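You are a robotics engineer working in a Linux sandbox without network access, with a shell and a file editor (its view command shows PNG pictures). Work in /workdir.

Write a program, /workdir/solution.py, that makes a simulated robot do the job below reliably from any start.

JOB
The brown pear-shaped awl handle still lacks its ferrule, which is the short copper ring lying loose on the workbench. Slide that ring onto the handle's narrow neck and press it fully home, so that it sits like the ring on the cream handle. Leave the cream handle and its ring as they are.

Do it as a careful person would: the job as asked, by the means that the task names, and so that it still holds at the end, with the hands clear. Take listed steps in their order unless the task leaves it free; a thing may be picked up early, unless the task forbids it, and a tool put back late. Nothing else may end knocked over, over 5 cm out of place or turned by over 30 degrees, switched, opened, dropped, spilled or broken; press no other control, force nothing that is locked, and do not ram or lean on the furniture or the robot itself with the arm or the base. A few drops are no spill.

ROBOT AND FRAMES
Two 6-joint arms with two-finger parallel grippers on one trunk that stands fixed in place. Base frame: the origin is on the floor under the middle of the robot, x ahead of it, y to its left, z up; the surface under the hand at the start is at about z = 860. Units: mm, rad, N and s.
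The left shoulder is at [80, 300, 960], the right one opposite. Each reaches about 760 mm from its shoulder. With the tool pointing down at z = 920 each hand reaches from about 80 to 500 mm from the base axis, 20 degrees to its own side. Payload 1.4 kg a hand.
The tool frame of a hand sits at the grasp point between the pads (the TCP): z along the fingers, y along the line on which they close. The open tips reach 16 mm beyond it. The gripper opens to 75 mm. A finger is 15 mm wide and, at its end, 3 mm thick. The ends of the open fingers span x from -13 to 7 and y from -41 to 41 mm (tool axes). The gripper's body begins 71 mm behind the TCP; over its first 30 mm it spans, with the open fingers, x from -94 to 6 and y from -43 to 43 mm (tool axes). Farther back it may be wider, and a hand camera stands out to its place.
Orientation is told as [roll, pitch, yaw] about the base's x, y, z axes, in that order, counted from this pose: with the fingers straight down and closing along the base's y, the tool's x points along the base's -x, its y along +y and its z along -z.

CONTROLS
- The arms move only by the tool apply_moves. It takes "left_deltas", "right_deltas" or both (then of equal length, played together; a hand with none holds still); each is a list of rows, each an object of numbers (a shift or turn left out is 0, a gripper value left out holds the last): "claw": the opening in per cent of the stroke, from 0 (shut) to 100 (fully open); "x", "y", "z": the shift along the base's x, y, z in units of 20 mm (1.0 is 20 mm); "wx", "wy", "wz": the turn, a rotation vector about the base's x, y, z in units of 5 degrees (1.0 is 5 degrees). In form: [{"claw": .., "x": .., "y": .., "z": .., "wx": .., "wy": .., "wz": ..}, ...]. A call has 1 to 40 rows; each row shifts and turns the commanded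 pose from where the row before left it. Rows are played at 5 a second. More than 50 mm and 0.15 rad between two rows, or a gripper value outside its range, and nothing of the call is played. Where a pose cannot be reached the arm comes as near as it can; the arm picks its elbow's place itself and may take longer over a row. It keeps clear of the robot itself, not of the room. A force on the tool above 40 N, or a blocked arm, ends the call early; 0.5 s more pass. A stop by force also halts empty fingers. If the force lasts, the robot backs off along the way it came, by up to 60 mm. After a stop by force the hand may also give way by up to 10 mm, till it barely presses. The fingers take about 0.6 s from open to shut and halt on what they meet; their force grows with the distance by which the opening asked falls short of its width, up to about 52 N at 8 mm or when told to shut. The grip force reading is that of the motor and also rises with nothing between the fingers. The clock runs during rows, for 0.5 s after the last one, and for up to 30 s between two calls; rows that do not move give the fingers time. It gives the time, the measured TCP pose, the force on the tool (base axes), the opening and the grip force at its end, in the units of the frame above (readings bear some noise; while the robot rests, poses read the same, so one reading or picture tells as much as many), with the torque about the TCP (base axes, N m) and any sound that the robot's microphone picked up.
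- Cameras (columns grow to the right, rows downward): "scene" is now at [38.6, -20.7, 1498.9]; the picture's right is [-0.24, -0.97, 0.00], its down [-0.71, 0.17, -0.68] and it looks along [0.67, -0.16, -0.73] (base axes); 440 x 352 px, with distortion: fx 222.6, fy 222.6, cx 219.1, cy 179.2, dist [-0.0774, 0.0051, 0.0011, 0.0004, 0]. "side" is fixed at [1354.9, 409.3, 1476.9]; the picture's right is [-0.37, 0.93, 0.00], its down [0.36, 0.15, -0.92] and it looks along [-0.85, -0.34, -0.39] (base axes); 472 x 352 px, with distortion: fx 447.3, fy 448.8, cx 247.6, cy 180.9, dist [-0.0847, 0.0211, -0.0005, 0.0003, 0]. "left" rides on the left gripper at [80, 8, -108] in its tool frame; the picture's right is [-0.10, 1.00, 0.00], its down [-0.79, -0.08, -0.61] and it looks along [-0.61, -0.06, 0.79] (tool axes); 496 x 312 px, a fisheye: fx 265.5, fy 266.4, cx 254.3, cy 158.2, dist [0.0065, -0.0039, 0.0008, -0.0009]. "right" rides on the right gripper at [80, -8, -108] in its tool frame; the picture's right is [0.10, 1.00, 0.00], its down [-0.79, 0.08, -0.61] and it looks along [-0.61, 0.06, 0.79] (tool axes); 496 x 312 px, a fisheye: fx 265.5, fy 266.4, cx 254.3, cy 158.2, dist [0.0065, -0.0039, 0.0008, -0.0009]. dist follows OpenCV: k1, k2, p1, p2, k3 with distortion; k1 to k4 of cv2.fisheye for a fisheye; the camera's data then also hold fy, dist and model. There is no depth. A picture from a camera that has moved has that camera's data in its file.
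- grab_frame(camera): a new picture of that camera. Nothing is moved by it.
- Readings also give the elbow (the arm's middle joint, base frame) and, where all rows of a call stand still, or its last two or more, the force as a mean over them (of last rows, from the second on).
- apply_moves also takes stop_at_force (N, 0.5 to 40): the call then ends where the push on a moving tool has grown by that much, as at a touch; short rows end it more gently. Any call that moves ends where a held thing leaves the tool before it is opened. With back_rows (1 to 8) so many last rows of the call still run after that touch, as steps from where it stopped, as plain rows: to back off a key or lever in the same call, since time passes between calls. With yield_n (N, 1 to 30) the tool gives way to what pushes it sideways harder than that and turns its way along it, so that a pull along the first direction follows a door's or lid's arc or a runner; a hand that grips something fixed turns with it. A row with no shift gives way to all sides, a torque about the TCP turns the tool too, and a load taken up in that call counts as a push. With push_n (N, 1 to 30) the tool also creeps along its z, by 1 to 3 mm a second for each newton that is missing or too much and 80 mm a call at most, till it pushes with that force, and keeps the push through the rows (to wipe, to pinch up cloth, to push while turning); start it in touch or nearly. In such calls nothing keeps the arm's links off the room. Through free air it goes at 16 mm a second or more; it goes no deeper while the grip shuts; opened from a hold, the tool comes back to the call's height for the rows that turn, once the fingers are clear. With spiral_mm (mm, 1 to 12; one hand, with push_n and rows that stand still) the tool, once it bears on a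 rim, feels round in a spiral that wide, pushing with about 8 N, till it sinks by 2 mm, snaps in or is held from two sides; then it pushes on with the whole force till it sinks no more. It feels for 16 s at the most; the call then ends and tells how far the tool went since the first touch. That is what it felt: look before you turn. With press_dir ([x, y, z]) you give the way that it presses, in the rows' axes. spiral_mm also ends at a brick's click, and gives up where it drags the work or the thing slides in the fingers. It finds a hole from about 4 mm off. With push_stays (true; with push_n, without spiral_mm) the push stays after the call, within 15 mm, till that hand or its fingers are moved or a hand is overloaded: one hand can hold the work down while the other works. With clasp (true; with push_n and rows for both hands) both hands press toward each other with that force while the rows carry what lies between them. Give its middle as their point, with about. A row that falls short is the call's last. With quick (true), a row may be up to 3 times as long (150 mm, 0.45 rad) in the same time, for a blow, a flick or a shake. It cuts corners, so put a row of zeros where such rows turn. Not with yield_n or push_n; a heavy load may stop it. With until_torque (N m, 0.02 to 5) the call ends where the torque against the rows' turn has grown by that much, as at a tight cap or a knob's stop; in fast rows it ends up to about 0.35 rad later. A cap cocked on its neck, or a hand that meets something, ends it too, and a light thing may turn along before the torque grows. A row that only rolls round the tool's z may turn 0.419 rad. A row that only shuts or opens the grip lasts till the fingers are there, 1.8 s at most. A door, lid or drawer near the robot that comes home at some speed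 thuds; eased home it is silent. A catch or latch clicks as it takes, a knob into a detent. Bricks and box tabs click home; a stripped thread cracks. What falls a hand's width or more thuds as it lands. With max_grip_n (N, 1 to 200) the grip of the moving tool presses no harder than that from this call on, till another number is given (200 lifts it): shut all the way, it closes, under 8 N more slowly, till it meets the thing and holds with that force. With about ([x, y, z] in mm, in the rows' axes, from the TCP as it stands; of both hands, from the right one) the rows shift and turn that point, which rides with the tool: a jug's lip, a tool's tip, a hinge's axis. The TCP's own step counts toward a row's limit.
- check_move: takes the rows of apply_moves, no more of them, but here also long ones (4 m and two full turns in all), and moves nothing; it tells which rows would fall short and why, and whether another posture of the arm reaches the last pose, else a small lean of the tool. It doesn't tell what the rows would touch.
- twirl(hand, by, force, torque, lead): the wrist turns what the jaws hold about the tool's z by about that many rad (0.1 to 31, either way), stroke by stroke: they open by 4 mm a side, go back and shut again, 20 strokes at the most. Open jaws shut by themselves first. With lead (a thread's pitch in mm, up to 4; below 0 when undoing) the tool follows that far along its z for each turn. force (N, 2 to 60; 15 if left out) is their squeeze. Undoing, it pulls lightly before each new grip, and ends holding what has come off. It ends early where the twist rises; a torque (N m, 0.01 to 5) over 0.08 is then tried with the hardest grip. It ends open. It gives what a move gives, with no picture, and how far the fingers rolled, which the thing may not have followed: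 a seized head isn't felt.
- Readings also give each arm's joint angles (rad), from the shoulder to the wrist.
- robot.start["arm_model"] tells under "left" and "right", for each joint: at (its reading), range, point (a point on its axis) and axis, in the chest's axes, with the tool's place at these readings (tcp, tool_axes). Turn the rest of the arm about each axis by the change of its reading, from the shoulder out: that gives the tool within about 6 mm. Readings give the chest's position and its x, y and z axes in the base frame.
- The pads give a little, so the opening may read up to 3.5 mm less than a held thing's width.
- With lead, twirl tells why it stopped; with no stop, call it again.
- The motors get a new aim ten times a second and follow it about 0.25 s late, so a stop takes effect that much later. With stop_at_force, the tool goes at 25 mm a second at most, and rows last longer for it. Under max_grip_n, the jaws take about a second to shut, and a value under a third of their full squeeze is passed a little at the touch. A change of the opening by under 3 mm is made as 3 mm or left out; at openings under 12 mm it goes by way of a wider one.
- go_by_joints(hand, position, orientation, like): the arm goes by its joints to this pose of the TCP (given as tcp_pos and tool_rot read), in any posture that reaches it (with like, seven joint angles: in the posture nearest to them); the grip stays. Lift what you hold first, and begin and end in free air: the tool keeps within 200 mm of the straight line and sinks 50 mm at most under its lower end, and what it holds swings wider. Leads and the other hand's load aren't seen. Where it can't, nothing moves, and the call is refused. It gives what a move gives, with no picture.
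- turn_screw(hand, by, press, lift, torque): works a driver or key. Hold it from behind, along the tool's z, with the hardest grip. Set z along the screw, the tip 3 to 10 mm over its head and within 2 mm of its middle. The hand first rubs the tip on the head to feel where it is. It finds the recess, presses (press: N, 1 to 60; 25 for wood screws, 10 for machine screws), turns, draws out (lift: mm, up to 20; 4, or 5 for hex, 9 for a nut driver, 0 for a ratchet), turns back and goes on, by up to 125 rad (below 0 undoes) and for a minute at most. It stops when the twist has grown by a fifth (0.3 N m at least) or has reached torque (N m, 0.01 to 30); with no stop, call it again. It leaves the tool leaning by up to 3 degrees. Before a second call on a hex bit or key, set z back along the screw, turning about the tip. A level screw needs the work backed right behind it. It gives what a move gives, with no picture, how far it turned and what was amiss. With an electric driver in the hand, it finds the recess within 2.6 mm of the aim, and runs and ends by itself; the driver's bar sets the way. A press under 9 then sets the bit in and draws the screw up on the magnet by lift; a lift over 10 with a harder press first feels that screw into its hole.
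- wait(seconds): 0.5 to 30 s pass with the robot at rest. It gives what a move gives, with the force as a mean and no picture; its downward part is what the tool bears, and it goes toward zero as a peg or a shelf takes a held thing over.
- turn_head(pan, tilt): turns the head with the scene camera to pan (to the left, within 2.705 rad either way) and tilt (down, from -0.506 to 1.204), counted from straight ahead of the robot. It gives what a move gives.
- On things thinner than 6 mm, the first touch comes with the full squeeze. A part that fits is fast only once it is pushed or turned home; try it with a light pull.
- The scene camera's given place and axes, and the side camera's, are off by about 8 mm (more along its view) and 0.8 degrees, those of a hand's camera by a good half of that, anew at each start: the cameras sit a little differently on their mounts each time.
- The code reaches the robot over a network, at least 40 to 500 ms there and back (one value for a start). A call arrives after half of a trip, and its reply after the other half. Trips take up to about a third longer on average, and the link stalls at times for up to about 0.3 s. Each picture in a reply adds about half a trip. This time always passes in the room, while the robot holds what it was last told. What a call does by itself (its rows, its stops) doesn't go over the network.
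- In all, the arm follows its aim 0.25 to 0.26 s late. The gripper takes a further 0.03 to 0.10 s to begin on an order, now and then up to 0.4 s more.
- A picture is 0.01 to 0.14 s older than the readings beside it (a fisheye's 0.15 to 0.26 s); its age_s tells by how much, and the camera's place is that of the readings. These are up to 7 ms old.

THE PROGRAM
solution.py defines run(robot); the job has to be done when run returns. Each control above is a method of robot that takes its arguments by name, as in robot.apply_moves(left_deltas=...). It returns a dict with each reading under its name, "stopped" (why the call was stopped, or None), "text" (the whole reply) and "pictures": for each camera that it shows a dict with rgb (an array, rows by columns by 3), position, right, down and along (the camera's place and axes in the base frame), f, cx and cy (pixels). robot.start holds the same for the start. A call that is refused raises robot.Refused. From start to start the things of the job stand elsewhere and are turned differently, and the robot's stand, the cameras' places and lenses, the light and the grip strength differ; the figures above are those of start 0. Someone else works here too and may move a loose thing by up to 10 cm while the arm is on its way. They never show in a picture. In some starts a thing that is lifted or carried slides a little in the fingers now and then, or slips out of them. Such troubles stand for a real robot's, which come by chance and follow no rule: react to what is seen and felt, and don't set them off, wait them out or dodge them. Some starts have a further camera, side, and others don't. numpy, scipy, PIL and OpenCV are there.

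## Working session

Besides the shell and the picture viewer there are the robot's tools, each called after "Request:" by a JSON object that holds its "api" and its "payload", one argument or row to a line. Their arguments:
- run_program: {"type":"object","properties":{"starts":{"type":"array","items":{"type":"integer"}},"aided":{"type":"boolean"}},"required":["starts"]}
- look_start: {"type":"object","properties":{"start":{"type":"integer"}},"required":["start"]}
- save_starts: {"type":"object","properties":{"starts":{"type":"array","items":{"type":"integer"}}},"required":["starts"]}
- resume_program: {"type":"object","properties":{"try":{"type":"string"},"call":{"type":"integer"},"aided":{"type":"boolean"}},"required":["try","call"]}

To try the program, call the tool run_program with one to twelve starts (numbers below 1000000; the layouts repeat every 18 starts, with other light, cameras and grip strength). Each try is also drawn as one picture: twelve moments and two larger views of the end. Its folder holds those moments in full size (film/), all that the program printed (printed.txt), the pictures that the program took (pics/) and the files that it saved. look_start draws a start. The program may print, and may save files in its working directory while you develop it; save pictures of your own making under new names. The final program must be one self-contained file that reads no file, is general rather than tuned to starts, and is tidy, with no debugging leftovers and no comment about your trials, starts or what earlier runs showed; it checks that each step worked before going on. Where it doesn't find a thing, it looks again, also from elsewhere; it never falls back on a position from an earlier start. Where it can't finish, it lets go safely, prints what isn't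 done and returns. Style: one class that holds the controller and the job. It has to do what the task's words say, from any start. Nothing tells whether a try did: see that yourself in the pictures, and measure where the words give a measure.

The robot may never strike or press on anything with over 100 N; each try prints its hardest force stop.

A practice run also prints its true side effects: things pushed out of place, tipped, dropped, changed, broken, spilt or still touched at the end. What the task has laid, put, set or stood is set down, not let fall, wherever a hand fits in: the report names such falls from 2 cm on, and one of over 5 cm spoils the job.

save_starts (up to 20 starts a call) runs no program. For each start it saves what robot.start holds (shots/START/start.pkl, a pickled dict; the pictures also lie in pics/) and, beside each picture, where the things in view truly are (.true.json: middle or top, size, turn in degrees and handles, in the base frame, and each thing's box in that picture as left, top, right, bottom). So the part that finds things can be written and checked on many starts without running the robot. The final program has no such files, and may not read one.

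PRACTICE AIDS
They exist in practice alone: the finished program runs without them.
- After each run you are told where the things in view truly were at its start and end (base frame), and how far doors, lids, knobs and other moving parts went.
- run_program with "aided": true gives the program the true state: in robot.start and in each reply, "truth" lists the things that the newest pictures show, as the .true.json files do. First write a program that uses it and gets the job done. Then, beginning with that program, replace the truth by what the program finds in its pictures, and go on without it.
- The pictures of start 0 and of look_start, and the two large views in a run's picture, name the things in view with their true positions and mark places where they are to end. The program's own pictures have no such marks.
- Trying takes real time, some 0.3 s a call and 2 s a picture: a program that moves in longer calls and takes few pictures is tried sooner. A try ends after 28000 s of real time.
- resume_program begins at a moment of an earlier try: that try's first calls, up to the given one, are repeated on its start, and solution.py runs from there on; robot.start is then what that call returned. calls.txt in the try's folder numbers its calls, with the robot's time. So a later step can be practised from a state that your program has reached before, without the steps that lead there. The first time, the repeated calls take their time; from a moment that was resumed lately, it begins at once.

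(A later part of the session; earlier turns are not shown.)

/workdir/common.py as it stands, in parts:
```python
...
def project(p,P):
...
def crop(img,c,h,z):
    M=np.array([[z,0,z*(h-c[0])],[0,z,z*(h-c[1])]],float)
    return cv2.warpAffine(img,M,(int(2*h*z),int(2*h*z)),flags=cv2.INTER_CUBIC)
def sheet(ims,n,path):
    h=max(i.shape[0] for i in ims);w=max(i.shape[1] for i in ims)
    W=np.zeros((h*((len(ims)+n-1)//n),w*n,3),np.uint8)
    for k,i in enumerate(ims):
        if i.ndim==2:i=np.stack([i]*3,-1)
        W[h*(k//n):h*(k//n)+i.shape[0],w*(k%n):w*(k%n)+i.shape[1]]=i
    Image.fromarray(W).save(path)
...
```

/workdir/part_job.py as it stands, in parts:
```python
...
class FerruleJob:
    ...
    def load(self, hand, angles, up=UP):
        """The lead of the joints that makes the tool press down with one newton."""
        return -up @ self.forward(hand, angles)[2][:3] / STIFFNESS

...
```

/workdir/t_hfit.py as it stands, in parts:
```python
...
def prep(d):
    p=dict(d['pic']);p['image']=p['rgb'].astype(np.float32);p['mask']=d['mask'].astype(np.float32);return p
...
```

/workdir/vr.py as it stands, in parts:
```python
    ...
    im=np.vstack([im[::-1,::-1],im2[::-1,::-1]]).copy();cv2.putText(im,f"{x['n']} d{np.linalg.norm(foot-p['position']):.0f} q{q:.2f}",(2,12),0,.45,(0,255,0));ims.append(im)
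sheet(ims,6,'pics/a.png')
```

Request:
{"api": "run_program", "payload": {
  "starts": [7,19,21],
  "aided": true
}}

```text
start 7: the program ran to its end; ended at 145 s after 129 calls; force stops 0; side effects: none; picture: runs/023_start7/film.png
truly, at the start (base frame, mm): walnut awl handle middle [470.0, 42.0, 900.0], turned 167.0 degrees; caliper slider middle [606.0, -291.0, 864.0], slid to -0.0 (shut 0.0, open 120.0); sliding caliper middle [614.0, -230.0, 863.0], turned 90.0 degrees; copper ferrule middle [430.0, -50.0, 867.0], turned -90.0 degrees; half-inch copper pipe middle [665.0, -245.0, 868.0], turned -89.0 degrees; speed dial middle [582.0, 544.0, 967.0], turned to 0.0 degrees (shut 0.0, open 270.0); spindle gouge middle [761.0, 287.0, 877.0], turned -1.0 degrees; pencil middle [650.0, -80.0, 864.0], turned -5.0 degrees; steel awl shaft middle [719.0, -220.0, 862.0], turned 0.0 degrees; maple blank middle [650.0, 70.0, 880.0], turned 2.0 degrees; lathe switch middle [587.0, 592.0, 965.0], turned to -16.0 degrees (shut -16.0, open 16.0); parting tool middle [761.0, 219.0, 877.0], turned 1.0 degrees; roughing gouge middle [761.0, 355.0, 877.0], turned 2.0 degrees; steel awl shaft middle [770.0, -220.0, 862.0], turned -175.0 degrees; cherry blank middle [655.0, -5.0, 880.0], turned -3.0 degrees; round-nose scraper middle [761.0, 151.0, 877.0], turned -2.0 degrees
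truly, at the end (base frame, mm): walnut awl handle middle [470.0, 41.0, 900.0], turned 164.0 degrees; caliper slider middle [606.0, -291.0, 864.0], slid to -0.0 (shut 0.0, open 120.0); sliding caliper middle [614.0, -230.0, 863.0], turned 90.0 degrees; copper ferrule middle [470.0, 41.0, 933.0], turned -83.0 degrees; half-inch copper pipe middle [665.0, -245.0, 868.0], turned -89.0 degrees; speed dial middle [582.0, 544.0, 967.0], turned to 0.0 degrees (shut 0.0, open 270.0); spindle gouge middle [761.0, 287.0, 877.0], turned -1.0 degrees; steel awl shaft middle [719.0, -220.0, 862.0], turned 0.0 degrees; pencil middle [650.0, -80.0, 864.0], turned -5.0 degrees; maple blank middle [650.0, 70.0, 880.0], turned 2.0 degrees; lathe switch middle [587.0, 592.0, 965.0], turned to -16.0 degrees (shut -16.0, open 16.0); parting tool middle [761.0, 219.0, 877.0], turned 1.0 degrees; roughing gouge middle [761.0, 355.0, 877.0], turned 2.0 degrees; steel awl shaft middle [770.0, -220.0, 862.0], turned -175.0 degrees; cherry blank middle [655.0, -5.0, 880.0], turned -3.0 degrees; round-nose scraper middle [761.0, 151.0, 877.0], turned -2.0 degrees
truly, parts that move: caliper slider slides from 0 (shut) to 120 (open) mm: -0 at the start, -0 to -0 on the way, -0 at the end; speed dial turns from 0 (shut) to 270 (open) degrees: 0 at the start, 0 to 0 on the way, 0 at the end; lathe switch turns from -16 (shut) to 16 (open) degrees: -16 at the start, -16 to -16 on the way, -16 at the end

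start 19: the program ran to its end; ended at 252 s after 175 calls; force stops 0; side effects: none; picture: runs/023_start19/film.png
truly, at the start (base frame, mm): walnut awl handle middle [639.0, 102.0, 900.0], turned -87.0 degrees; caliper slider middle [505.0, -351.0, 864.0], slid to -0.0 (shut 0.0, open 120.0); sliding caliper middle [554.0, -314.0, 863.0], turned 45.0 degrees; half-inch copper pipe middle [580.0, -361.0, 868.0], turned -134.0 degrees; steel awl shaft middle [636.0, -381.0, 862.0], turned -45.0 degrees; copper ferrule middle [552.0, -57.0, 867.0], turned -135.0 degrees; pencil middle [686.0, -233.0, 864.0], turned -50.0 degrees; steel awl shaft middle [672.0, -417.0, 862.0], turned 140.0 degrees; paint brush middle [583.0, -548.0, 868.0], turned -45.0 degrees; cherry blank middle [742.0, -184.0, 880.0], turned -48.0 degrees; wooden mallet middle [781.0, -477.0, 890.0], turned -135.0 degrees; maple blank middle [792.0, -127.0, 880.0], turned -43.0 degrees
truly, at the end (base frame, mm): walnut awl handle middle [637.0, 100.0, 900.0], turned -86.0 degrees; caliper slider middle [505.0, -351.0, 864.0], slid to -0.0 (shut 0.0, open 120.0); sliding caliper middle [554.0, -314.0, 863.0], turned 45.0 degrees; half-inch copper pipe middle [580.0, -361.0, 868.0], turned -134.0 degrees; steel awl shaft middle [636.0, -381.0, 862.0], turned -45.0 degrees; copper ferrule middle [637.0, 100.0, 933.0], turned -120.0 degrees; pencil middle [686.0, -233.0, 864.0], turned -50.0 degrees; steel awl shaft middle [672.0, -417.0, 862.0], turned 140.0 degrees; cherry blank middle [742.0, -184.0, 880.0], turned -48.0 degrees; paint brush middle [583.0, -548.0, 868.0], turned -45.0 degrees; wooden mallet middle [781.0, -477.0, 890.0], turned -135.0 degrees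; maple blank middle [792.0, -127.0, 880.0], turned -43.0 degrees; copper ferrule middle [849.0, -297.0, 933.0], turned -135.0 degrees; maple awl handle middle [849.0, -297.0, 900.0], turned -135.0 degrees
truly, parts that move: caliper slider slides from 0 (shut) to 120 (open) mm: -0 at the start, -0 to -0 on the way, -0 at the end

start 21: the program ran to its end; ended at 195 s after 158 calls; force stops 0; side effects: walnut awl handle was pushed out of place; picture: runs/023_start21/film.png
truly, at the start (base frame, mm): walnut awl handle middle [514.0, 151.0, 900.0], turned -40.0 degrees; copper ferrule middle [630.0, -50.0, 867.0], turned -90.0 degrees; caliper slider middle [806.0, -291.0, 864.0], slid to -0.0 (shut 0.0, open 120.0); sliding caliper middle [814.0, -230.0, 863.0], turned 90.0 degrees
truly, at the end (base frame, mm): walnut awl handle middle [522.0, -106.0, 900.0], turned -69.0 degrees; copper ferrule middle [521.0, -106.0, 934.0], turned -86.0 degrees; sliding caliper middle [814.0, -230.0, 863.0], turned 90.0 degrees; pencil middle [850.0, -80.0, 864.0], turned -5.0 degrees; caliper slider middle [806.0, -291.0, 864.0], slid to -0.0 (shut 0.0, open 120.0); cherry blank middle [855.0, -5.0, 880.0], turned -3.0 degrees; maple blank middle [850.0, 70.0, 880.0], turned 2.0 degrees; half-inch copper pipe middle [865.0, -245.0, 868.0], turned -89.0 degrees; steel awl shaft middle [919.0, -220.0, 862.0], turned 0.0 degrees; speed dial middle [782.0, 544.0, 967.0], turned to 0.0 degrees (shut 0.0, open 270.0)
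truly, parts that move: caliper slider slides from 0 (shut) to 120 (open) mm: -0 at the start, -0 to -0 on the way, -0 at the end; speed dial turns from 0 (shut) to 270 (open) degrees: 0 at the start, 0 to 0 on the way, 0 at the end
no press
```

```bash
cd /workdir; for s in 7 19 21; do echo == $s; grep -E "^[0-9]+ (righting|at|down|dragged|eased|pushed|righted|STOP)" runs/023_start$s/log.txt | cut -c1-120; done
```

```text
== 7
35 righting [ 1.2  2.8 -2.6]
37 at [-5.  -0.9  2.9] true [-7.  -0.6  4. ] [470.  42. 900.] 0 12
38 down [-4.1 -0.3 -1.4]
40 dragged [ 3.1 -0.6 -0.4]  true [-0.6 -0.8  0. ] [471.  43. 900.] 1 12
42 eased [ 2.8 -0.  -0.1]  true [0. 0. 0.] [471.  42. 900.] 1 12
44 pushed [-2.4  0.6 -6.4]  true [-2.8 -0.3 -7. ] [469.  41. 901.] 3 11
46 righted [ -1.    0.2 -10.6] true [ -0.1   1.4 -12. ] [470.  42. 900.] 1 3
51 at [-5.3  1.1  4.8] true [-7.3  2.2  5. ] [470.  41. 900.] 0 11
52 down [-3.1  2.4 -1.4]
54 dragged [ 2.2  0.5 -0.2]  true [-0.8  0.6  0. ] [470.  42. 900.] 1 12
56 eased [2.8 1.2 0.9]  true [-0.8  0.6  1. ] [470.  42. 900.] 1 12
58 pushed [ 0.5  1.3 -2.4]  true [-1.5  1.3 -1. ] [470.  41. 900.] 0 11
60 righted [1.4 0.3 0.2] true [ 2.   0.9 -1. ] [472.  43. 901.] 4 1
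65 at [-4.2 -0.5  6.6] true [-6.4  0.1  7. ] [470.  41. 900.] 0 12
66 down [-3.1 -1.2 -1.8]
68 dragged [ 1.2 -0.6 -0.9]  true [-1.4 -0.1  0. ] [470.  41. 900.] 0 12
70 eased [ 0.8 -1.   0.7]  true [-1.4 -0.1  1. ] [470.  41. 900.] 0 12
72 pushed [ 1.6 -0.6 -1.2]  true [-2.2  0.5  0. ] [471.  42. 900.] 2 12
74 righted [ 1.6 -0.3 -0.3] true [2.  0.9 0. ] [472.  44. 901.] 5 1
79 at [-5.2  0.1  5.9] true [-7.2  0.8  7. ] [470.  42. 900.] 0 11
80 down [-4.   0.9 -1.3]
82 dragged [ 2.   0.6 -0.1]  true [-0.8  0.6  0. ] [471.  42. 900.] 2 12
86 eased [2.3 1.2 0.3]  true [0. 0. 0.] [470.  42. 900.] 1 12
88 pushed [-0.   1.  -4.4]  true [-0.8  0.6 -4. ] [470.  41. 900.] 0 12
90 righted [  0.1  -0.  -11.4] true [ -0.8   0.6 -12. ] [470.  42. 900.] 1 3
95 at [-4.8 -1.2  6.8] true [-7.  -0.6  7. ] [470.  41. 900.] 0 11
96 down [-3.7 -1.6 -1.1]
98 dragged [ 3.1 -0.6 -1. ]  true [ 0.  0. -1.] [471.  42. 900.] 2 12
100 eased [ 3.2 -0.7 -0.6]  true [ 0.  0. -1.] [471.  42. 900.] 2 12
102 pushed [ 0.1 -0.5 -5.8]  true [-1.4 -0.1 -5. ] [470.  40. 900.] 1 11
104 righted [ -0.8   0.1 -10.9] true [ -0.1   1.4 -12. ] [470.  41. 900.] 1 3
122 STOP None ['heard: snap']
125 STOP stopped in row 4 (right hand): the arm was blocked (hand on something outside); the commanded pose is now the m
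== 19
50 righting [ 2.7 -0.1 -5.1]
52 at [-3.3 -0.2  5.2] true [-4.5 -0.   3. ] [526. -71. 900.] 0 17
53 down [1.1 0.8 2.3]
55 dragged [ 4.6 -0.3  0.4]  true [ 0.9 -0.4 -2. ] [529. -69. 901.] 5 18
57 eased [5.  0.4 2.3]  true [ 0.9 -0.4 -2. ] [529. -69. 901.] 5 18
59 pushed [ 3.7  0.3 -0.4]  true [ 0.9 -0.4 -2. ] [528. -69. 901.] 4 18
61 righted [ 0.1 -0.4  0.5] true [ 2.2  0.  -1. ] [529. -70. 901.] 5 5
66 at [-2.2  0.6  4.7] true [-3.1  0.4  3. ] [526. -71. 900.] 0 18
67 down [-0.9  0.8  1.1]
69 dragged [ 3.7  0.8 -0.1]  true [ 0.  0. -2.] [529. -69. 901.] 4 19
71 eased [4.6 1.2 2.7]  true [ 0.9 -0.4 -1. ] [529. -69. 901.] 4 19
73 pushed [ 2.7  0.7 -0.7]  true [ 0.  0. -2.] [529. -69. 901.] 4 19
75 righted [-0.6 -0.1  0.5] true [ 0.9 -0.4 -1. ] [530. -70. 901.] 4 5
80 at [-2.8 -1.3  6.6] true [-4.  -1.4  5. ] [527. -70. 900.] 0 16
81 down [-1.1 -0.7  0.8]
83 dragged [ 3.3 -1.2 -0.4]  true [-1.3 -0.5 -2. ] [531. -69. 900.] 2 17
85 eased [4.4 0.  2.2]  true [-0.4 -0.9 -2. ] [531. -69. 901.] 2 17
87 pushed [ 3.2  0.  -0.3]  true [-1.3 -0.5 -1. ] [531. -69. 900.] 2 17
89 righted [-1.3 -0.5  1. ] true [-0.4 -0.9  0. ] [531. -69. 900.] 2 4
94 at [-3.5 -0.4  4.4] true [-5.8 -0.5  3. ] [530. -69. 900.] 0 18
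95 down [-2.7 -0.5  1.1]
97 dragged [ 2.6 -0.2 -0.7]  true [-0.9  0.4 -2. ] [532. -68. 900.] 2 18
99 eased [2.6 0.9 0.6]  true [-0.9  0.4 -2. ] [532. -68. 900.] 2 18
101 pushed [ 1.9  1.1 -1.6]  true [-1.3 -0.5 -2. ] [532. -68. 900.] 1 18
103 righted [-1.1  0.1  0.4] true [ 0.5 -1.3 -1. ] [533. -68. 901.] 3 5
108 at [-2.9  0.8  6.5] true [-3.1  0.4  5. ] [531. -68. 900.] 0 18
109 down [-2.2  1.5 -0.1]
111 dragged [ 3.4  0.2 -0.3]  true [ 0.  0. -3.] [534. -67. 901.] 4 18
113 eased [3.5 0.9 0.9]  true [ 0.  0. -2.] [534. -67. 901.] 4 19
115 pushed [ 2.9  1.  -1. ]  true [ 0.  0. -3.] [534. -67. 901.] 4 19
117 righted [-0.7  0.   0.3] true [ 0.9 -0.4 -1. ] [534. -67. 901.] 3 5
122 at [-3.2  0.1  5.8] true [-3.1  0.4  4. ] [532. -68. 900.] 0 19
123 down [-1.2  0.7  1.3]
125 dragged [ 2.6  0.3 -1.4]  true [-3.1  0.4 -3. ] [537. -66. 900.] 0 19
127 eased [ 2.5 -0.3  0.3]  true [-2.2 -0.  -2. ] [536. -66. 900.] 0 19
129 pushed [ 1.1  0.3 -1.8]  true [-1.3 -0.5 -3. ] [535. -66. 900.] 0 18
131 righted [ -1.4   0.1 -11.2] true [ -2.2  -0.  -13. ] [533. -68. 901.] 4 3
150 STOP None ['heard: snap']
152 STOP stopped in row 4 (right hand): the arm was blocked (hand on something outside); the commanded pose is now the m
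== 21
51 righting [-2.2 -0.8  1.7]
53 at [-5.5 -1.4  3.7] true [-9.3 -1.5  5. ] [538. -98. 900.] 0 11
55 at [-3.5 -0.1  5. ] true [-7.6 -0.   6. ] [538. -98. 900.] 0 12
56 down [-3.4 -0.7 -2. ]
58 dragged [ 2.4  0.3 -1.4]  true [-3.2  0.2 -1. ] [538. -98. 900.] 0 12
60 eased [ 2.6 -0.9 -0.1]  true [-1.8  0.8  0. ] [538. -98. 900.] 0 12
62 pushed [ 1.8 -0.4 -2. ]  true [-2.8  1.2 -1. ] [538. -98. 900.] 0 12
64 righted [  4.1   0.1 -12.7] true [  0.   0. -11.] [ 531. -100.  900.] 1 4
69 at [-3.2  1.5  4.2] true [-7.8  2.2  5. ] [ 532. -101.  900.] 0 11
70 down [-3.7  2.3 -1.5]
72 dragged [ 3.3  1.4 -0.2]  true [-1.5  1.7  0. ] [ 532. -101.  900.] 1 12
75 eased [3.1 1.8 0.1]  true [-1.5  1.7  0. ] [ 532. -101.  900.] 1 12
77 pushed [ 2.6  1.8 -1.4]  true [-2.8  1.2  0. ] [ 532. -101.  900.] 0 12
79 righted [  2.1  -0.4 -12.9] true [ -1.3  -0.5 -11. ] [ 527. -104.  900.] 2 4
84 at [-3.5  1.2  4.6] true [-8.2  1.2  5. ] [ 528. -105.  900.] 0 11
85 down [-3.8  1.2 -2. ]
87 dragged [ 4.1  0.8 -0.6]  true [-1.8  0.8  0. ] [ 528. -104.  900.] 1 11
89 eased [ 3.9  0.4 -0.1]  true [-1.8  0.8  0. ] [ 528. -104.  900.] 1 11
91 pushed [ 3.2 -0.  -1.5]  true [-1.8  0.8  0. ] [ 528. -104.  900.] 1 11
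93 righted [ 4.   0.3 -1.4] true [0. 0. 0.] [ 528. -104.  900.] 0 2
98 at [-3.9  0.4  2.2] true [-7.2  0.9  3. ] [ 527. -105.  900.] 0 11
99 down [-4.3  0.7 -1.6]
101 dragged [ 2.9  0.5 -0.9]  true [-1.8  0.8  0. ] [ 528. -104.  900.] 1 12
103 eased [ 2.9  1.  -0.4]  true [-1.8  0.8  0. ] [ 528. -104.  900.] 0 12
105 pushed [ 3.2  1.5 -1.5]  true [-0.9  0.4  0. ] [ 528. -104.  900.] 0 12
107 righted [ 3.7  0.4 -1.6] true [0.4 0.9 0. ] [ 528. -105.  900.] 0 2
112 at [-3.3 -0.1  6.5] true [-7.6 -0.1  7. ] [ 528. -104.  900.] 0 11
113 down [-3.3 -0.5 -1.4]
115 dragged [ 4. -0.  0.]  true [-4.1  0.6 -1. ] [ 531. -103.  901.] 5 12
117 eased [ 3.5 -1.2  0.5]  true [-0.9  0.4  0. ] [ 528. -104.  900.] 1 12
119 pushed [ 2.5 -1.  -1.7]  true [-1.8  0.8 -1. ] [ 528. -104.  900.] 1 11
121 righted [ 2.8  0.4 -1.2] true [0.4 0.9 0. ] [ 528. -104.  900.] 1 2
126 at [-5.5 -0.2  3.1] true [-9.5  0.7  4. ] [ 528. -104.  900.] 0 11
127 down [-3.5  0.6 -0.4]
129 dragged [ 3.  -0.8 -1.3]  true [-1.8  0.8 -1. ] [ 528. -104.  900.] 0 12
131 eased [ 2.8 -0.5 -0.8]  true [-2.2 -0.2 -1. ] [ 528. -104.  900.] 0 12
133 pushed [ 2.3  0.4 -2.1]  true [-2.2 -0.2 -1. ] [ 528. -104.  900.] 0 12
135 righted [ 3.4  0.3 -1.8] true [ 0.9 -0.4  0. ] [ 528. -104.  900.] 1 1
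140 at [-4.6  0.4  3.6] true [-8.5  0.3  4. ] [ 528. -104.  900.] 0 11
141 down [-0.3  0.1 -1.5]
143 dragged [ 3.8 -0.2 -0.5]  true [-0.9  0.4  0. ] [ 528. -104.  900.] 0 12
145 eased [ 3.4 -1.2 -0.2]  true [-0.9  0.4  0. ] [ 528. -104.  900.] 0 12
147 pushed [ 2.7 -1.  -2.1]  true [-0.9  0.4 -1. ] [ 528. -104.  900.] 0 12
149 righted [  2.3  -0.  -13.3] true [ -0.9   0.4 -12. ] [ 521. -106.  900.] 1 3
```

```bash
cd /workdir; tail -42 runs/023_start7/log.txt | cut -c1-220; echo; tail -16 runs/023_start21/log.txt | cut -c1-200
```

```text
93 handle [469.2  36.  858.8] [2.1 0.9] 0.25 true [470.  41. 900.] 0
94    mv right [ 3.9 -0.6 -1.6] err [-0.6 -0.2  0.9] [-0.3 -0.1 -0.1]
95 held [ 5.1 -0.1 20.9] 29.84 0.96
95 handle [469.1  37.4 857.8] [2.1 0.7] 0.26 true [470.  41. 900.] 0
95 at [-4.8 -1.2  6.8] true [-7.  -0.6  7. ] [470.  41. 900.] 0 11
96    mv right [ 0.9  0.  -9.1] err [-0.3 -0.3  1.1] [-0.1 -0.2 -0.1]
96 down [-3.7 -1.6 -1.1]
97    mv right [ 6.8  0.4 -0.3] err [0.1 0.6 0.1] [-0.  -0.2  0.1]
98 dragged [ 3.1 -0.6 -1. ]  true [ 0.  0. -1.] [471.  42. 900.] 2 12
100 eased [ 3.2 -0.7 -0.6]  true [ 0.  0. -1.] [471.  42. 900.] 2 12
102 pushed [ 0.1 -0.5 -5.8]  true [-1.4 -0.1 -5. ] [470.  40. 900.] 1 11
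103    mv right [5.8 3.3 0.8] err [-1.7 -0.1 -4.5] [-0.1  0.7  0.4]
104 held [ 4.7  0.6 20.8] 28.03 0.92
104 handle [467.   38.6 857.7] [2.5 1.4] 0.25 true [470.  41. 900.] 1
104 righted [ -0.8   0.1 -10.9] true [ -0.1   1.4 -12. ] [470.  41. 900.] 1 3
106    mv right [ 1.4 -0.6 38. ] err [-1.1 -1.8 10.1] 
107 ring [447.2  20.2 940.7] [11.6  6. ] 0.72 0.17 true [470.  41. 934.] 0
108    mv right [  4.9   2.1 -10.4] err [-0.7  0.6 -3.7] [0.  0.2 0.3]
110    mv right [  0.1  -0.5 -10.3] err [-1.2 -0.7 -6.3] [-0.2  1.  -0.1]
111 handle [467.5  37.7 857.7] [2.4 0.4] 0.27 true [470.  41. 900.] 0
111 over [-0.   1.   9.6] true [  0.   0. -13.] [470.  41. 900.] 0 0
112    mv right [-0.3 -1.1 -0.6] err [-0.1 -0.5 -5.7] [-0.   1.   0.1]
113 handle [469.1  36.7 857.6] [2.5 0.5] 0.29 true [470.  41. 900.] 0
113 over [-1.   1.2  3.3] true [  0.   0. -13.] [470.  41. 900.] 0 0
114    mv right [ 0.8 -1.2  0.6] err [ 0.4 -0.  -1.1] [ 0.   0.3 -0.1]
115 handle [469.   36.4 857.8] [2.5 0.5] 0.29 true [470.  41. 900.] 0
115 over [0.7 0.2 2.8] true [  0.   0. -13.] [470.  41. 900.] 0 0
116    mv right [-0.8  0.1 -4.3] err [1.5 0.9 4.1] 
117 press 2 [-0.3  1.3 -1.4] [-7.8 -0.3  1.2] [-0.3  2.4  1.8  2.2 -0.3  0.1] true [  0.   0. -13.] [470.  41. 900.] 0 0
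118 press 5 [-0.4  0.9 -2. ] [1.7 0.3 8.6] [-0.1  4.7  2.3  5.   0.   0.2] true [  0.   0. -13.] [470.  41. 900.] 0 0
119 press 9 [-0.9  0.4 -2.9] [ 4.5  1.  13.8] [ 0.   6.8  5.1  7.3 -0.   0.3] true [  0.   0. -13.] [470.  41. 900.] 0 0
120 press 13 [-2.1  0.6 -4.4] [-2.   0.  14.7] [-0.1  9.6  6.1 10.4 -0.3  0.3] true [  0.   0. -13.] [470.  41. 900.] 0 0
121 press 17 [-3.4  0.6 -6. ] [-2.   0.2 18.5] [-0.  11.9  8.2 12.8 -0.2  0.3] true [  0.   0. -13.] [470.  41. 900.] 0 0
122 STOP None ['heard: snap']
122 press 20 [-4.6  0.4 -9.1] [-2.6  1.4 20.7] [ 0.  13.8  8.8 15.2 -0.2  0.5] true [  0.   0. -13.] [470.  41. 900.] 0 0
123 press 23 [ -5.    0.7 -10.8] [-1.1  0.4 24.6] [-0.1 15.1 10.9 16.8 -0.5  0.4] true [  0.   0. -13.] [470.  41. 900.] 0 0
124 press 25 [ -5.5  -0.  -15.1] [-2.9  0.3 24.5] [ 0.1 15.9 11.1 18.6 -0.5  0.3] true [  0.   0. -13.] [470.  41. 900.] 0 0
125 STOP stopped in row 4 (right hand): the arm was blocked (hand on something outside); the commanded pose is now the measured one []
126    mv right [-1.9 -0.5 18.4] err [ -9.3  -0.1 -11.7] [-0.2  3.  -0.1]
127 ring [467.4  34.4 927.5] [ 0.2 -0.6] 0.92 0.16 true [470.  41. 933.] 0
128    mv right [-11.5  -0.   28.8] err [-0.9 -0.  -4.8] 
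129    mv right [-188.7 -237.5   94.8] err [ 1.7 -1.5 -4.8] [-0.   0.9 -0. ]

142    mv right [3.6 0.3 0.3] err [ 0.8 -0.6  0.6] [-0.  -0.2  0. ]
143 dragged [ 3.8 -0.2 -0.5]  true [-0.9  0.4  0. ] [ 528. -104.  900.] 0 12
145 eased [ 3.4 -1.2 -0.2]  true [-0.9  0.4  0. ] [ 528. -104.  900.] 0 12
147 pushed [ 2.7 -1.  -2.1]  true [-0.9  0.4 -1. ] [ 528. -104.  900.] 0 12
148    mv right [-0.1  0.1  3. ] err [-4.9  0.4 -7.6] [-0.   1.3  0.3]
149 held [ 4.6  0.3 22.6] 38.96 0.83
149 handle [ 516.1 -108.5  855.4] [ 2.6 -0.6] 0.28 true [ 521. -106.  900.] 1
149 righted [  2.3  -0.  -13.3] true [ -0.9   0.4 -12. ] [ 521. -106.  900.] 1 3
151    mv right [ 2.1 -1.9 37.9] err [ 0.9 -0.1 -1.4] 
152 ring [ 505.1 -115.4  930.9] [12.6  0.1] 0.66 0.23 true [ 521. -106.  934.] 0
153    mv right [ 5.6 -0.1  3.1] err [ -3.2   1.  -14.3] [-0.3  2.5  0.2]
155    mv right [-0.2 -0.2 -1.2] err [ 3.3 -0.3 17.3] [ 0.1 -3.1 -0. ]
156 handle [ 530.7 -104.6  865.1] [2.9 0.3] 0.19 true [ 522. -106.  900.] 0
156 over [-12.1   0.9  23. ] true [ -0.9   0.4 -13. ] [ 522. -106.  900.] 0 0
157    mv right [ 12.2  -0.  -14.6] err [ -6.    0.6 -11.9] [0.  0.6 0. ]
158 handle [533.3 -96.2 835.9] [ 3.3 -0.2] 0.07 true [ 522. -106.  900.] 0
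```

```bash
cd /workdir; sed -n 10,85p runs/023_start19/log.txt | cut -c1-150;  tail -60 runs/023_start19/log.txt | cut -c1-170 | head -42
```

```text
14 ring [565.4 -42.  876. ] [-6.  -0.4] 0.97 1.51 true [552. -57. 867.] 0
14 miss [  72.    10.5 -102.2]
15    mv right [ 55.6   8.6 -59.1] err [-0.2 -0.3 -0.9] [ 0.   0.3 -0. ]
16 ring [556.5 -42.9 876.1] [-5.5 -0.4] 0.98 1.76 true [552. -57. 867.] 0
16 miss [ 14.3   3.3 -36.4]
17    mv right [  9.6   2.3 -23.7] err [-0.2 -0.1 -0.4] [-0.1 -0.1  0.2]
18 ring [554.  -42.6 875.4] [-5.1 -0.3] 0.98 1.86 true [552. -57. 867.] 0
18 miss [  5.2   1.4 -12.1]
19    mv right [  6.2   1.  -11.6] err [ 0.5 -0.6 -0.5] [-0.  -0.2 -0.1]
20 ring [552.6 -43.  875.5] [-5.2 -0.5] 0.97 1.44 true [552. -57. 867.] 0
20 miss [-1.9  0.9  0.8]
22    mv right [-1.7  0.8 19.9] err [-1.2 -0.8 -3.4] 
23    mv right [-90.    1.9  95. ] err [-0.2 -1.  -0.3] 
24    mv right [-171.  -184.3  -27.2] err [-0.8  1.7  0.2] [-0.1  0.2  0. ]
25    mv left [  94.9 -144.5  -75.5] err [-0.9 -1.8 -1.1] [-0.1  0.4 -0.3]
26 handle [630.2 110.3 845.5] [ 0.3 -1. ] 0.27 true [639. 102. 900.] 0
26 miss [ 87.6   4.  -99.6]
27    mv left [ 51.3   5.6 -68.7] err [-0.3  2.4 -0.1] [ 0.1 -0.   0.1]
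28 handle [637.1 108.7 846.8] [ 1.2 -1.1] 0.26 true [639. 102. 900.] 0
28 miss [ 43.4  -1.7 -29.5]
29    mv left [ 28.9  -1.5 -17.8] err [-0.8 -1.2 -0. ] [-0.   0.3 -0.1]
30 handle [638.1 106.  847.9] [ 2.8 -1.6] 0.26 true [639. 102. 900.] 0
30 miss [ 17.6  -0.9 -10.8]
31    mv left [ 17.2  -0.8 -11.4] err [-1.4 -0.1 -0.7] [0.  0.1 0. ]
32 handle [638.7 104.7 849.2] [ 4.5 -2.5] 0.24 true [639. 102. 900.] 0
32 miss [ 3.4 -1.   2.1]
33    mv left [ 3.5 -1.   1.9] err [1.  0.3 0.8] [ 0.1 -0.2  0.1]
34 handle [637.6 104.4 849.8] [ 4.7 -2.6] 0.22 true [639. 102. 900.] 0
34 miss [-1.1 -1.1 -0.3]
35 gripped 20.5
36    mv left [ 0.  0. 20.] err [-0.5  1.  -5.1] 
37    mv left [ -62.7 -193.7    5.1] err [-0.8 -0.1 -2.9] [0.3 0.2 0.3]
38    mv left [ 0.7  0.4 -9. ] err [1.9 1.3 5.3] [ 0.1 -0.3  0.3]
38 lowered -3.7
39    mv left [-1.9 -1.3 -9. ] err [6.3 0.2 8.3] [ 0.2 -2.1  0. ]
39 lowered -0.7
40    mv left [0. 0. 1.] err [-0.1  0.7  0.1] 
42    mv left [-77.4  -1.5  63.3] err [1.8 0.6 0. ] 
43    mv left [-2.3 -0.   5.7] err [ 0.2  1.  -0.4] 
44    mv left [-186.4  229.3   90.4] err [-0.8  2.2  0.1] [0.4 0.3 0.2]
45    mv right [ 29.1 235.   21.3] err [ 0.5  0.8 -1.2] [0.2 0.3 0.1]
46 held [ 8.2 -0.6 19.6] 36.18 0.95
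46 handle [537.5 -56.9 880. ] [-5.  -1.2] 0.33 true [526. -71. 900.] 0
47    mv right [70.1 -3.  -5.5] err [ 0.3 -1.8  0.3] [-0.3 -0.3 -0.1]
48 held [ 8.3 -0.6 19.7] 36.32 0.95
48 handle [537.3 -60.  875.5] [-4.9 -0.7] 0.32 true [526. -71. 900.] 0
49    mv right [-1.4 -0.4 -9.9] err [-0.3 -0.  -0.3] [-0.1  0.2 -0.1]
50 held [ 8.3 -0.9 19.6] 36.84 0.91
50 handle [534.4 -61.2 880.4] [-5.  -0.6] 0.35 true [526. -71. 900.] 0
50 righting [ 2.7 -0.1 -5.1]
51    mv right [ 4.   0.2 -1.3] err [ 0.   0.4 -0.4] [0.1 0.1 0. ]
52 held [ 8.4 -0.4 19.6] 37.17 0.91
52 handle [533.9 -60.6 879.6] [-5.  -0.8] 0.34 true [526. -71. 900.] 0
52 at [-3.3 -0.2  5.2] true [-4.5 -0.   3. ] [526. -71. 900.] 0 17
53    mv right [ 0.2 -0.3 -7.6] err [3.8 1.1 4.7] [ 0.1 -1.2  0.1]
53 down [1.1 0.8 2.3]
54    mv right [ 2.5 -1.  -3.1] err [ 1.2 -0.1  1.6] [ 0.  -0.6 -0. ]
55 dragged [ 4.6 -0.3  0.4]  true [ 0.9 -0.4 -2. ] [529. -69. 901.] 5 18
57 eased [5.  0.4 2.3]  true [ 0.9 -0.4 -2. ] [529. -69. 901.] 5 18
59 pushed [ 3.7  0.3 -0.4]  true [ 0.9 -0.4 -2. ] [528. -69. 901.] 4 18
60    mv right [ 4.7 -0.6 -6.7] err [3.  0.6 5.2] [ 0.3 -1.1 -0.4]
61 held [ 8.1 -0.3 19.5] 36.71 0.94
61 handle [535.1 -58.5 875.2] [-1.7  0.4] 0.36 true [529. -70. 901.] 5
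61 righted [ 0.1 -0.4  0.5] true [ 2.2  0.  -1. ] [529. -70. 901.] 5 5
62    mv right [-0.7  0.3  7.4] err [-0.1  0.1  2.3] 
63    mv right [-19.3  -0.4   0.1] err [-0.3  1.1 -0.7] [ 0.2  0.1 -0. ]
64 held [ 8.4 -0.3 19.6] 37.21 0.9
64 handle [534.6 -59.8 881.2] [-5.  -0.7] 0.33 true [526. -71. 900.] 0
65    mv right [ 6.1 -0.8 -1.2] err [ 0.7 -0.  -1.1] [ 0.2  0.1 -0.1]
66 held [ 8.3 -0.7 19.5] 37.05 0.91
66 handle [534.4 -60.7 880.3] [-5.  -0.7] 0.33 true [526. -71. 900.] 0
66 at [-2.2  0.6  4.7] true [-3.1  0.4  3. ] [526. -71. 900.] 0 18
67    mv right [-0.8 -0.2 -7.1] err [2.1 0.3 3.4] [ 0.1 -0.6 -0.1]
67 down [-0.9  0.8  1.1]
68    mv right [ 4.3 -0.3 -1.8] err [0.4 0.2 1. ] [ 0.1 -0.6 -0. ]
69 dragged [ 3.7  0.8 -0.1]  true [ 0.  0. -2.] [529. -69. 901.] 4 19
125 dragged [ 2.6  0.3 -1.4]  true [-3.1  0.4 -3. ] [537. -66. 900.] 0 19
127 eased [ 2.5 -0.3  0.3]  true [-2.2 -0.  -2. ] [536. -66. 900.] 0 19
129 pushed [ 1.1  0.3 -1.8]  true [-1.3 -0.5 -3. ] [535. -66. 900.] 0 18
130    mv right [ 6.9 -0.6 -5.1] err [-3.8  0.5 -6.6] [ 0.2  1.4 -0.1]
131 held [ 8.3 -0.7 19.8] 35.39 0.74
131 handle [542.9 -55.7 876.3] [-7.1 -2.2] 0.34 true [533. -68. 901.] 4
131 righted [ -1.4   0.1 -11.2] true [ -2.2  -0.  -13. ] [533. -68. 901.] 4 3
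133    mv right [-3.3  1.4 37.8] err [ 0.4  1.  -2.4] 
134 ring [536.5 -55.6 946.7] [-4.9 -2.3] 0.88 0.33 true [535. -66. 934.] 0
134 recess [540.1 -54.2 944.4] 0.94 1.49 true [  0.   0. -13.] [535. -66. 900.] 0 0
135    mv right [ 1.  -1.3  2. ] err [ 0.2 -1.4  1.9] [-0.2 -0.4 -0.4]
137    mv right [  1.6   1.  -16.8] err [ 0.3  0.4 -1.4] [ 0.1  0.2 -0.1]
138 handle [545.8 -53.9 874.8] [-4.9 -0.8] 0.32 true [535. -66. 900.] 0
138 over [-6.7 -0.3 16.3] true [  0.   0. -13.] [535. -66. 900.] 0 0
139    mv right [ 7.3 -0.  -6.7] err [1.7 0.1 3.4] [-0.1 -0.3  0. ]
140 handle [545.6 -52.7 874.6] [-5.1 -0.7] 0.32 true [535. -66. 900.] 0
140 over [ 1.9 -1.3 12.4] true [  0.   0. -13.] [535. -66. 900.] 0 0
141    mv right [-1.1  0.9 -8.6] err [ 0.2 -0.  -0.4] [-0. -0. -0.]
142 handle [544.2 -52.9 875.5] [-5.  -0.7] 0.34 true [535. -66. 900.] 0
142 over [ 1.2 -0.5  2.6] true [  0.9  -0.4 -13. ] [535. -66. 900.] 0 0
143    mv right [-0.8 -0.2 -4.2] err [ 0.3 -0.6  4. ] 
144 press 2 [-0.3  0.5 -1.8] [-0.6 -1.2  3.1] [-0.2  3.   0.5  3.9  0.2 -0. ] true [  0.9  -0.4 -13. ] [535. -66. 900.] 0 0
145 press 5 [-0.7 -0.1 -3. ] [1.7 0.2 5.6] [-0.1  4.8  2.   6.6  0.4 -0. ] true [  0.9  -0.4 -13. ] [535. -66. 900.] 0 0
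146 press 9 [-1.2  0.1 -4.7] [ 3.7 -0.9 10.3] [-0.2  7.4  3.5 10.8  0.5 -0.1] true [  0.9  -0.4 -13. ] [535. -66. 900.] 0 0
147 press 13 [-2.7  0.4 -6.8] [ 2.4 -0.5 14.6] [-0.4  9.8  5.3 14.1  0.2 -0.3] true [  0.9  -0.4 -13. ] [535. -66. 900.] 0 0
148 press 17 [-3.6  1.6 -8.5] [ 3.1 -0.9 17.6] [-0.7 12.2  7.4 17.6  0.3 -0.5] true [  0.9  -0.4 -13. ] [535. -66. 900.] 0 0
149 press 20 [ -5.1   0.9 -11.8] [ 2.3  0.7 20. ] [-0.5 14.1  7.9 20.8  0.5 -0.5] true [  0.9  -0.4 -13. ] [535. -66. 900.] 0 0
150 STOP None ['heard: snap']
150 press 23 [ -5.8   1.4 -13.6] [ 2.2  0.3 22.6] [-0.6 15.7  9.5 23.3  0.8 -0.5] true [  0.9  -0.4 -13. ] [535. -66. 900.] 0 0
151 press 25 [ -6.5   1.9 -18. ] [ 2.3 -0.  24. ] [-0.7 16.3 10.2 25.3  0.9 -0.6] true [  0.9  -0.4 -13. ] [535. -66. 900.] 0 0
152 STOP stopped in row 4 (right hand): the arm was blocked (hand on something outside); the commanded pose is now the measured one []
153    mv right [-6.8  0.2 18.4] err [-11.5   1.1 -11.9] [0.  3.4 0.1]
154 ring [527.9 -61.2 947.5] [-5.8  0.8] 0.9 0.18 true [535. -67. 933.] 0
155    mv right [-5.  -0.  12.5] err [-0.8  0.4 -6.4] 
156    mv right [-149.9 -166.5   96.4] err [ 0.4  0.3 -8.7] [0.6 1.  0.2]
157    mv left [  17.6 -279.5  -76.2] err [-1.8 -1.6 -1.3] [-0.3  0.1 -0.2]
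158 handle [529.8 -52.3 847.1] [ 0.9 -1.4] 0.26 true [535. -67. 900.] 0
158 miss [ 88.8  -6.  -96.1]
159    mv left [ 51.3  -5.8 -67.3] err [-1.4 -0.9  1.8] [ 0.1 -0.3  0. ]
160 handle [533.3 -57.2 848.4] [ 3.4 -3. ] 0.26 true [535. -67. 900.] 0
160 miss [ 44.9  -0.7 -29.5]
161    mv left [ 29.   -0.5 -19. ] err [-1.   1.   1.2] [-0.1 -0.1  0.2]
```

```bash
cd /workdir; cat > t_held2.py <<'EOF'
import sys,pickle
from t_hfit import *
for f in sys.argv[1:]:
    D=pickle.load(open(f+'/data.pkl','rb'));print(f);k=0
    for x in D:
        if not x['tag'].startswith(('slide','ring')): continue
        pos,R=x['pose'];tilt=np.degrees(np.arccos(-R[2,2]))
        print(x['n'],x['tag'],'read tilt %.1f'%tilt,'rtilt',x['T']['rtilt'],'w',x['width'],'true ring-tcp',(x['T']['ring']-pos)@R)
        k+=x['tag'].startswith('slide')
        if k>5:break
EOF
python t_held2.py runs/023_start{7,19,21}; grep -m5 held runs/023_start7/log.txt;  grep -m5 held runs/023_start21/log.txt; grep " ring " runs/023_start21/log.txt;grep " ring " runs/023_start7/log.txt
```

```text
runs/023_start7
14 ring14 read tilt 29.9 rtilt 0 w 38.0 true ring-tcp [  2.5   1.1 144.1]
16 ring16 read tilt 28.8 rtilt 0 w 38.0 true ring-tcp [ 4.6 -0.6 59.8]
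18 ring18 read tilt 28.5 rtilt 0 w 38.0 true ring-tcp [ 2.3  1.2 30.6]
20 ring20 read tilt 27.7 rtilt 0 w 38.0 true ring-tcp [-1.4  2.3 10.2]
22 ring22 read tilt 27.6 rtilt 0 w 38.0 true ring-tcp [-1.1  2.3 12. ]
24 ring24 read tilt 27.4 rtilt 0 w 38.0 true ring-tcp [-1.6  2.3 12.4]
26 ring26 read tilt 27.7 rtilt 0 w 38.0 true ring-tcp [ 0.2  3.3 12.3]
31 slide31 read tilt 27.4 rtilt 1 w 15.3 true ring-tcp [ 0.3  2.1 13.1]
33 slide33 read tilt 28.8 rtilt 1 w 15.3 true ring-tcp [ 1.2  2.1 12.7]
35 slide35 read tilt 40.3 rtilt 12 w 15.3 true ring-tcp [ 1.1  4.8 12.3]
37 slide37 read tilt 39.8 rtilt 12 w 15.3 true ring-tcp [-0.   4.8 11.8]
40 slide40 read tilt 40.0 rtilt 12 w 15.3 true ring-tcp [ 0.3  4.4 12.1]
42 slide42 read tilt 39.9 rtilt 12 w 15.3 true ring-tcp [ 0.3  3.8 12.5]
runs/023_start19
14 ring14 read tilt 29.9 rtilt 0 w 38.0 true ring-tcp [  0.9  -1.6 143. ]
16 ring16 read tilt 35.3 rtilt 0 w 38.0 true ring-tcp [25.1 -6.6 61.5]
18 ring18 read tilt 35.4 rtilt 0 w 38.0 true ring-tcp [ 19.1 -10.   36.4]
20 ring20 read tilt 35.3 rtilt 0 w 38.0 true ring-tcp [ 17.5 -10.9  22.7]
46 slide46 read tilt 35.1 rtilt 0 w 15.4 true ring-tcp [17.8 -9.3 21.7]
48 slide48 read tilt 38.0 rtilt 3 w 15.4 true ring-tcp [18.8 -6.9 23.2]
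50 slide50 read tilt 51.0 rtilt 15 w 15.4 true ring-tcp [23.4 -6.9 24.5]
52 slide52 read tilt 52.2 rtilt 17 w 15.4 true ring-tcp [23.1 -7.6 23.9]
55 slide55 read tilt 53.6 rtilt 18 w 15.4 true ring-tcp [22.7 -7.4 24. ]
57 slide57 read tilt 53.7 rtilt 18 w 15.4 true ring-tcp [24.5 -8.1 24.9]
runs/023_start21
14 ring14 read tilt 38.7 rtilt 0 w 37.8 true ring-tcp [ -0.5  -2.  145.8]
16 ring16 read tilt 36.7 rtilt 0 w 37.8 true ring-tcp [-10.7   4.1  59. ]
18 ring18 read tilt 38.4 rtilt 0 w 37.8 true ring-tcp [-2.6  3.4 28.1]
20 ring20 read tilt 38.4 rtilt 0 w 37.8 true ring-tcp [-3.   1.4 12.2]
47 slide47 read tilt 38.3 rtilt 1 w 15.2 true ring-tcp [-2.5  2.  11.7]
49 slide49 read tilt 37.7 rtilt 1 w 15.2 true ring-tcp [-2.3  4.6 10.6]
51 slide51 read tilt 49.3 rtilt 11 w 15.2 true ring-tcp [-3.7  4.  10.2]
53 slide53 read tilt 49.0 rtilt 11 w 15.2 true ring-tcp [-4.3  1.8 10. ]
55 slide55 read tilt 49.8 rtilt 12 w 15.2 true ring-tcp [-4.4  1.9  9.9]
58 slide58 read tilt 49.8 rtilt 12 w 15.2 true ring-tcp [-3.4  1.4  9.3]
31 held [ 5.3  0.5 20.7] 32.41 0.95
33 held [ 5.1  0.2 20.9] 30.53 0.96
35 held [ 5.  -0.  20.9] 29.91 0.96
37 held [ 4.9  0.1 20.8] 29.98 0.97
46 held [ 4.7  0.5 20.9] 27.92 0.91
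47 held [ 5.   0.  22.8] 40.54 0.94
49 held [ 4.9 -0.1 22.8] 39.94 0.93
51 held [ 5.1 -0.5 22.9] 40.29 0.92
53 held [ 5.4 -0.4 22.9] 41.44 0.94
55 held [ 5.  -0.7 22.7] 41.12 0.91
14 ring [627.7 -52.2 848.2] [ 4.1 -1.8] 0.96 1.01 true [630. -50. 867.] 0
16 ring [631.  -53.4 851.9] [ 3.6 -1.6] 0.97 1.16 true [630. -50. 867.] 0
18 ring [629.  -50.9 853.8] [ 3.9 -1. ] 0.95 1.01 true [630. -50. 867.] 0
20 ring [630.1 -49.7 853.8] [ 4.4 -1.3] 0.95 1.0 true [630. -50. 867.] 0
152 ring [ 505.1 -115.4  930.9] [12.6  0.1] 0.66 0.23 true [ 521. -106.  934.] 0
14 ring [428.6 -49.9 852.2] [1.8 1.9] 0.96 1.19 true [430. -50. 867.] 0
16 ring [430.2 -50.5 855.3] [1.8 0.8] 0.97 1.44 true [430. -50. 867.] 0
18 ring [431.6 -51.7 856.2] [1.9 0.5] 0.97 1.41 true [430. -50. 867.] 0
20 ring [432.2 -51.9 857. ] [1.8 0.2] 0.96 1.12 true [430. -50. 867.] 0
22 ring [431.1 -52.5 858. ] [2.7 0.5] 0.97 1.31 true [430. -50. 867.] 0
24 ring [431.6 -52.6 857.7] [2.4 0.4] 0.97 1.29 true [430. -50. 867.] 0
26 ring [431.5 -52.2 857.6] [2.4 0.2] 0.97 1.41 true [430. -50. 867.] 0
107 ring [447.2  20.2 940.7] [11.6  6. ] 0.72 0.17 true [470.  41. 934.] 0
127 ring [467.4  34.4 927.5] [ 0.2 -0.6] 0.92 0.16 true [470.  41. 933.] 0
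```

```bash
cd /workdir; cat > vh.py <<'EOF'
import sys,pickle
from common import crop,sheet
from t_hfit import *
ims=[]
for f,ns in (('023_start7',(22,27,33,37)),('023_start19',(20,46,50,52)),('023_start21',(22,47,51,55))):
    D=pickle.load(open('runs/'+f+'/data.pkl','rb'))
    last=[x for x in D if x['tag'].startswith('ring')][-1:]
    for x in last+[x for x in D if x['tag'].startswith('slide')][:4]:
        p=prep(x);pos,R=x['pose'];c=project(p,pos+R@[4,0,16])
        im=crop(np.clip(p['image']*1.4,0,255).astype(np.uint8),c,32,4)[::-1,::-1].copy();cv2.putText(im,f"{f[4:]} {x['n']}",(2,12),0,.45,(0,255,0));ims.append(im)
sheet(ims,5,'pics/a.png')
EOF
python vh.py
```

```text
(no output)
```

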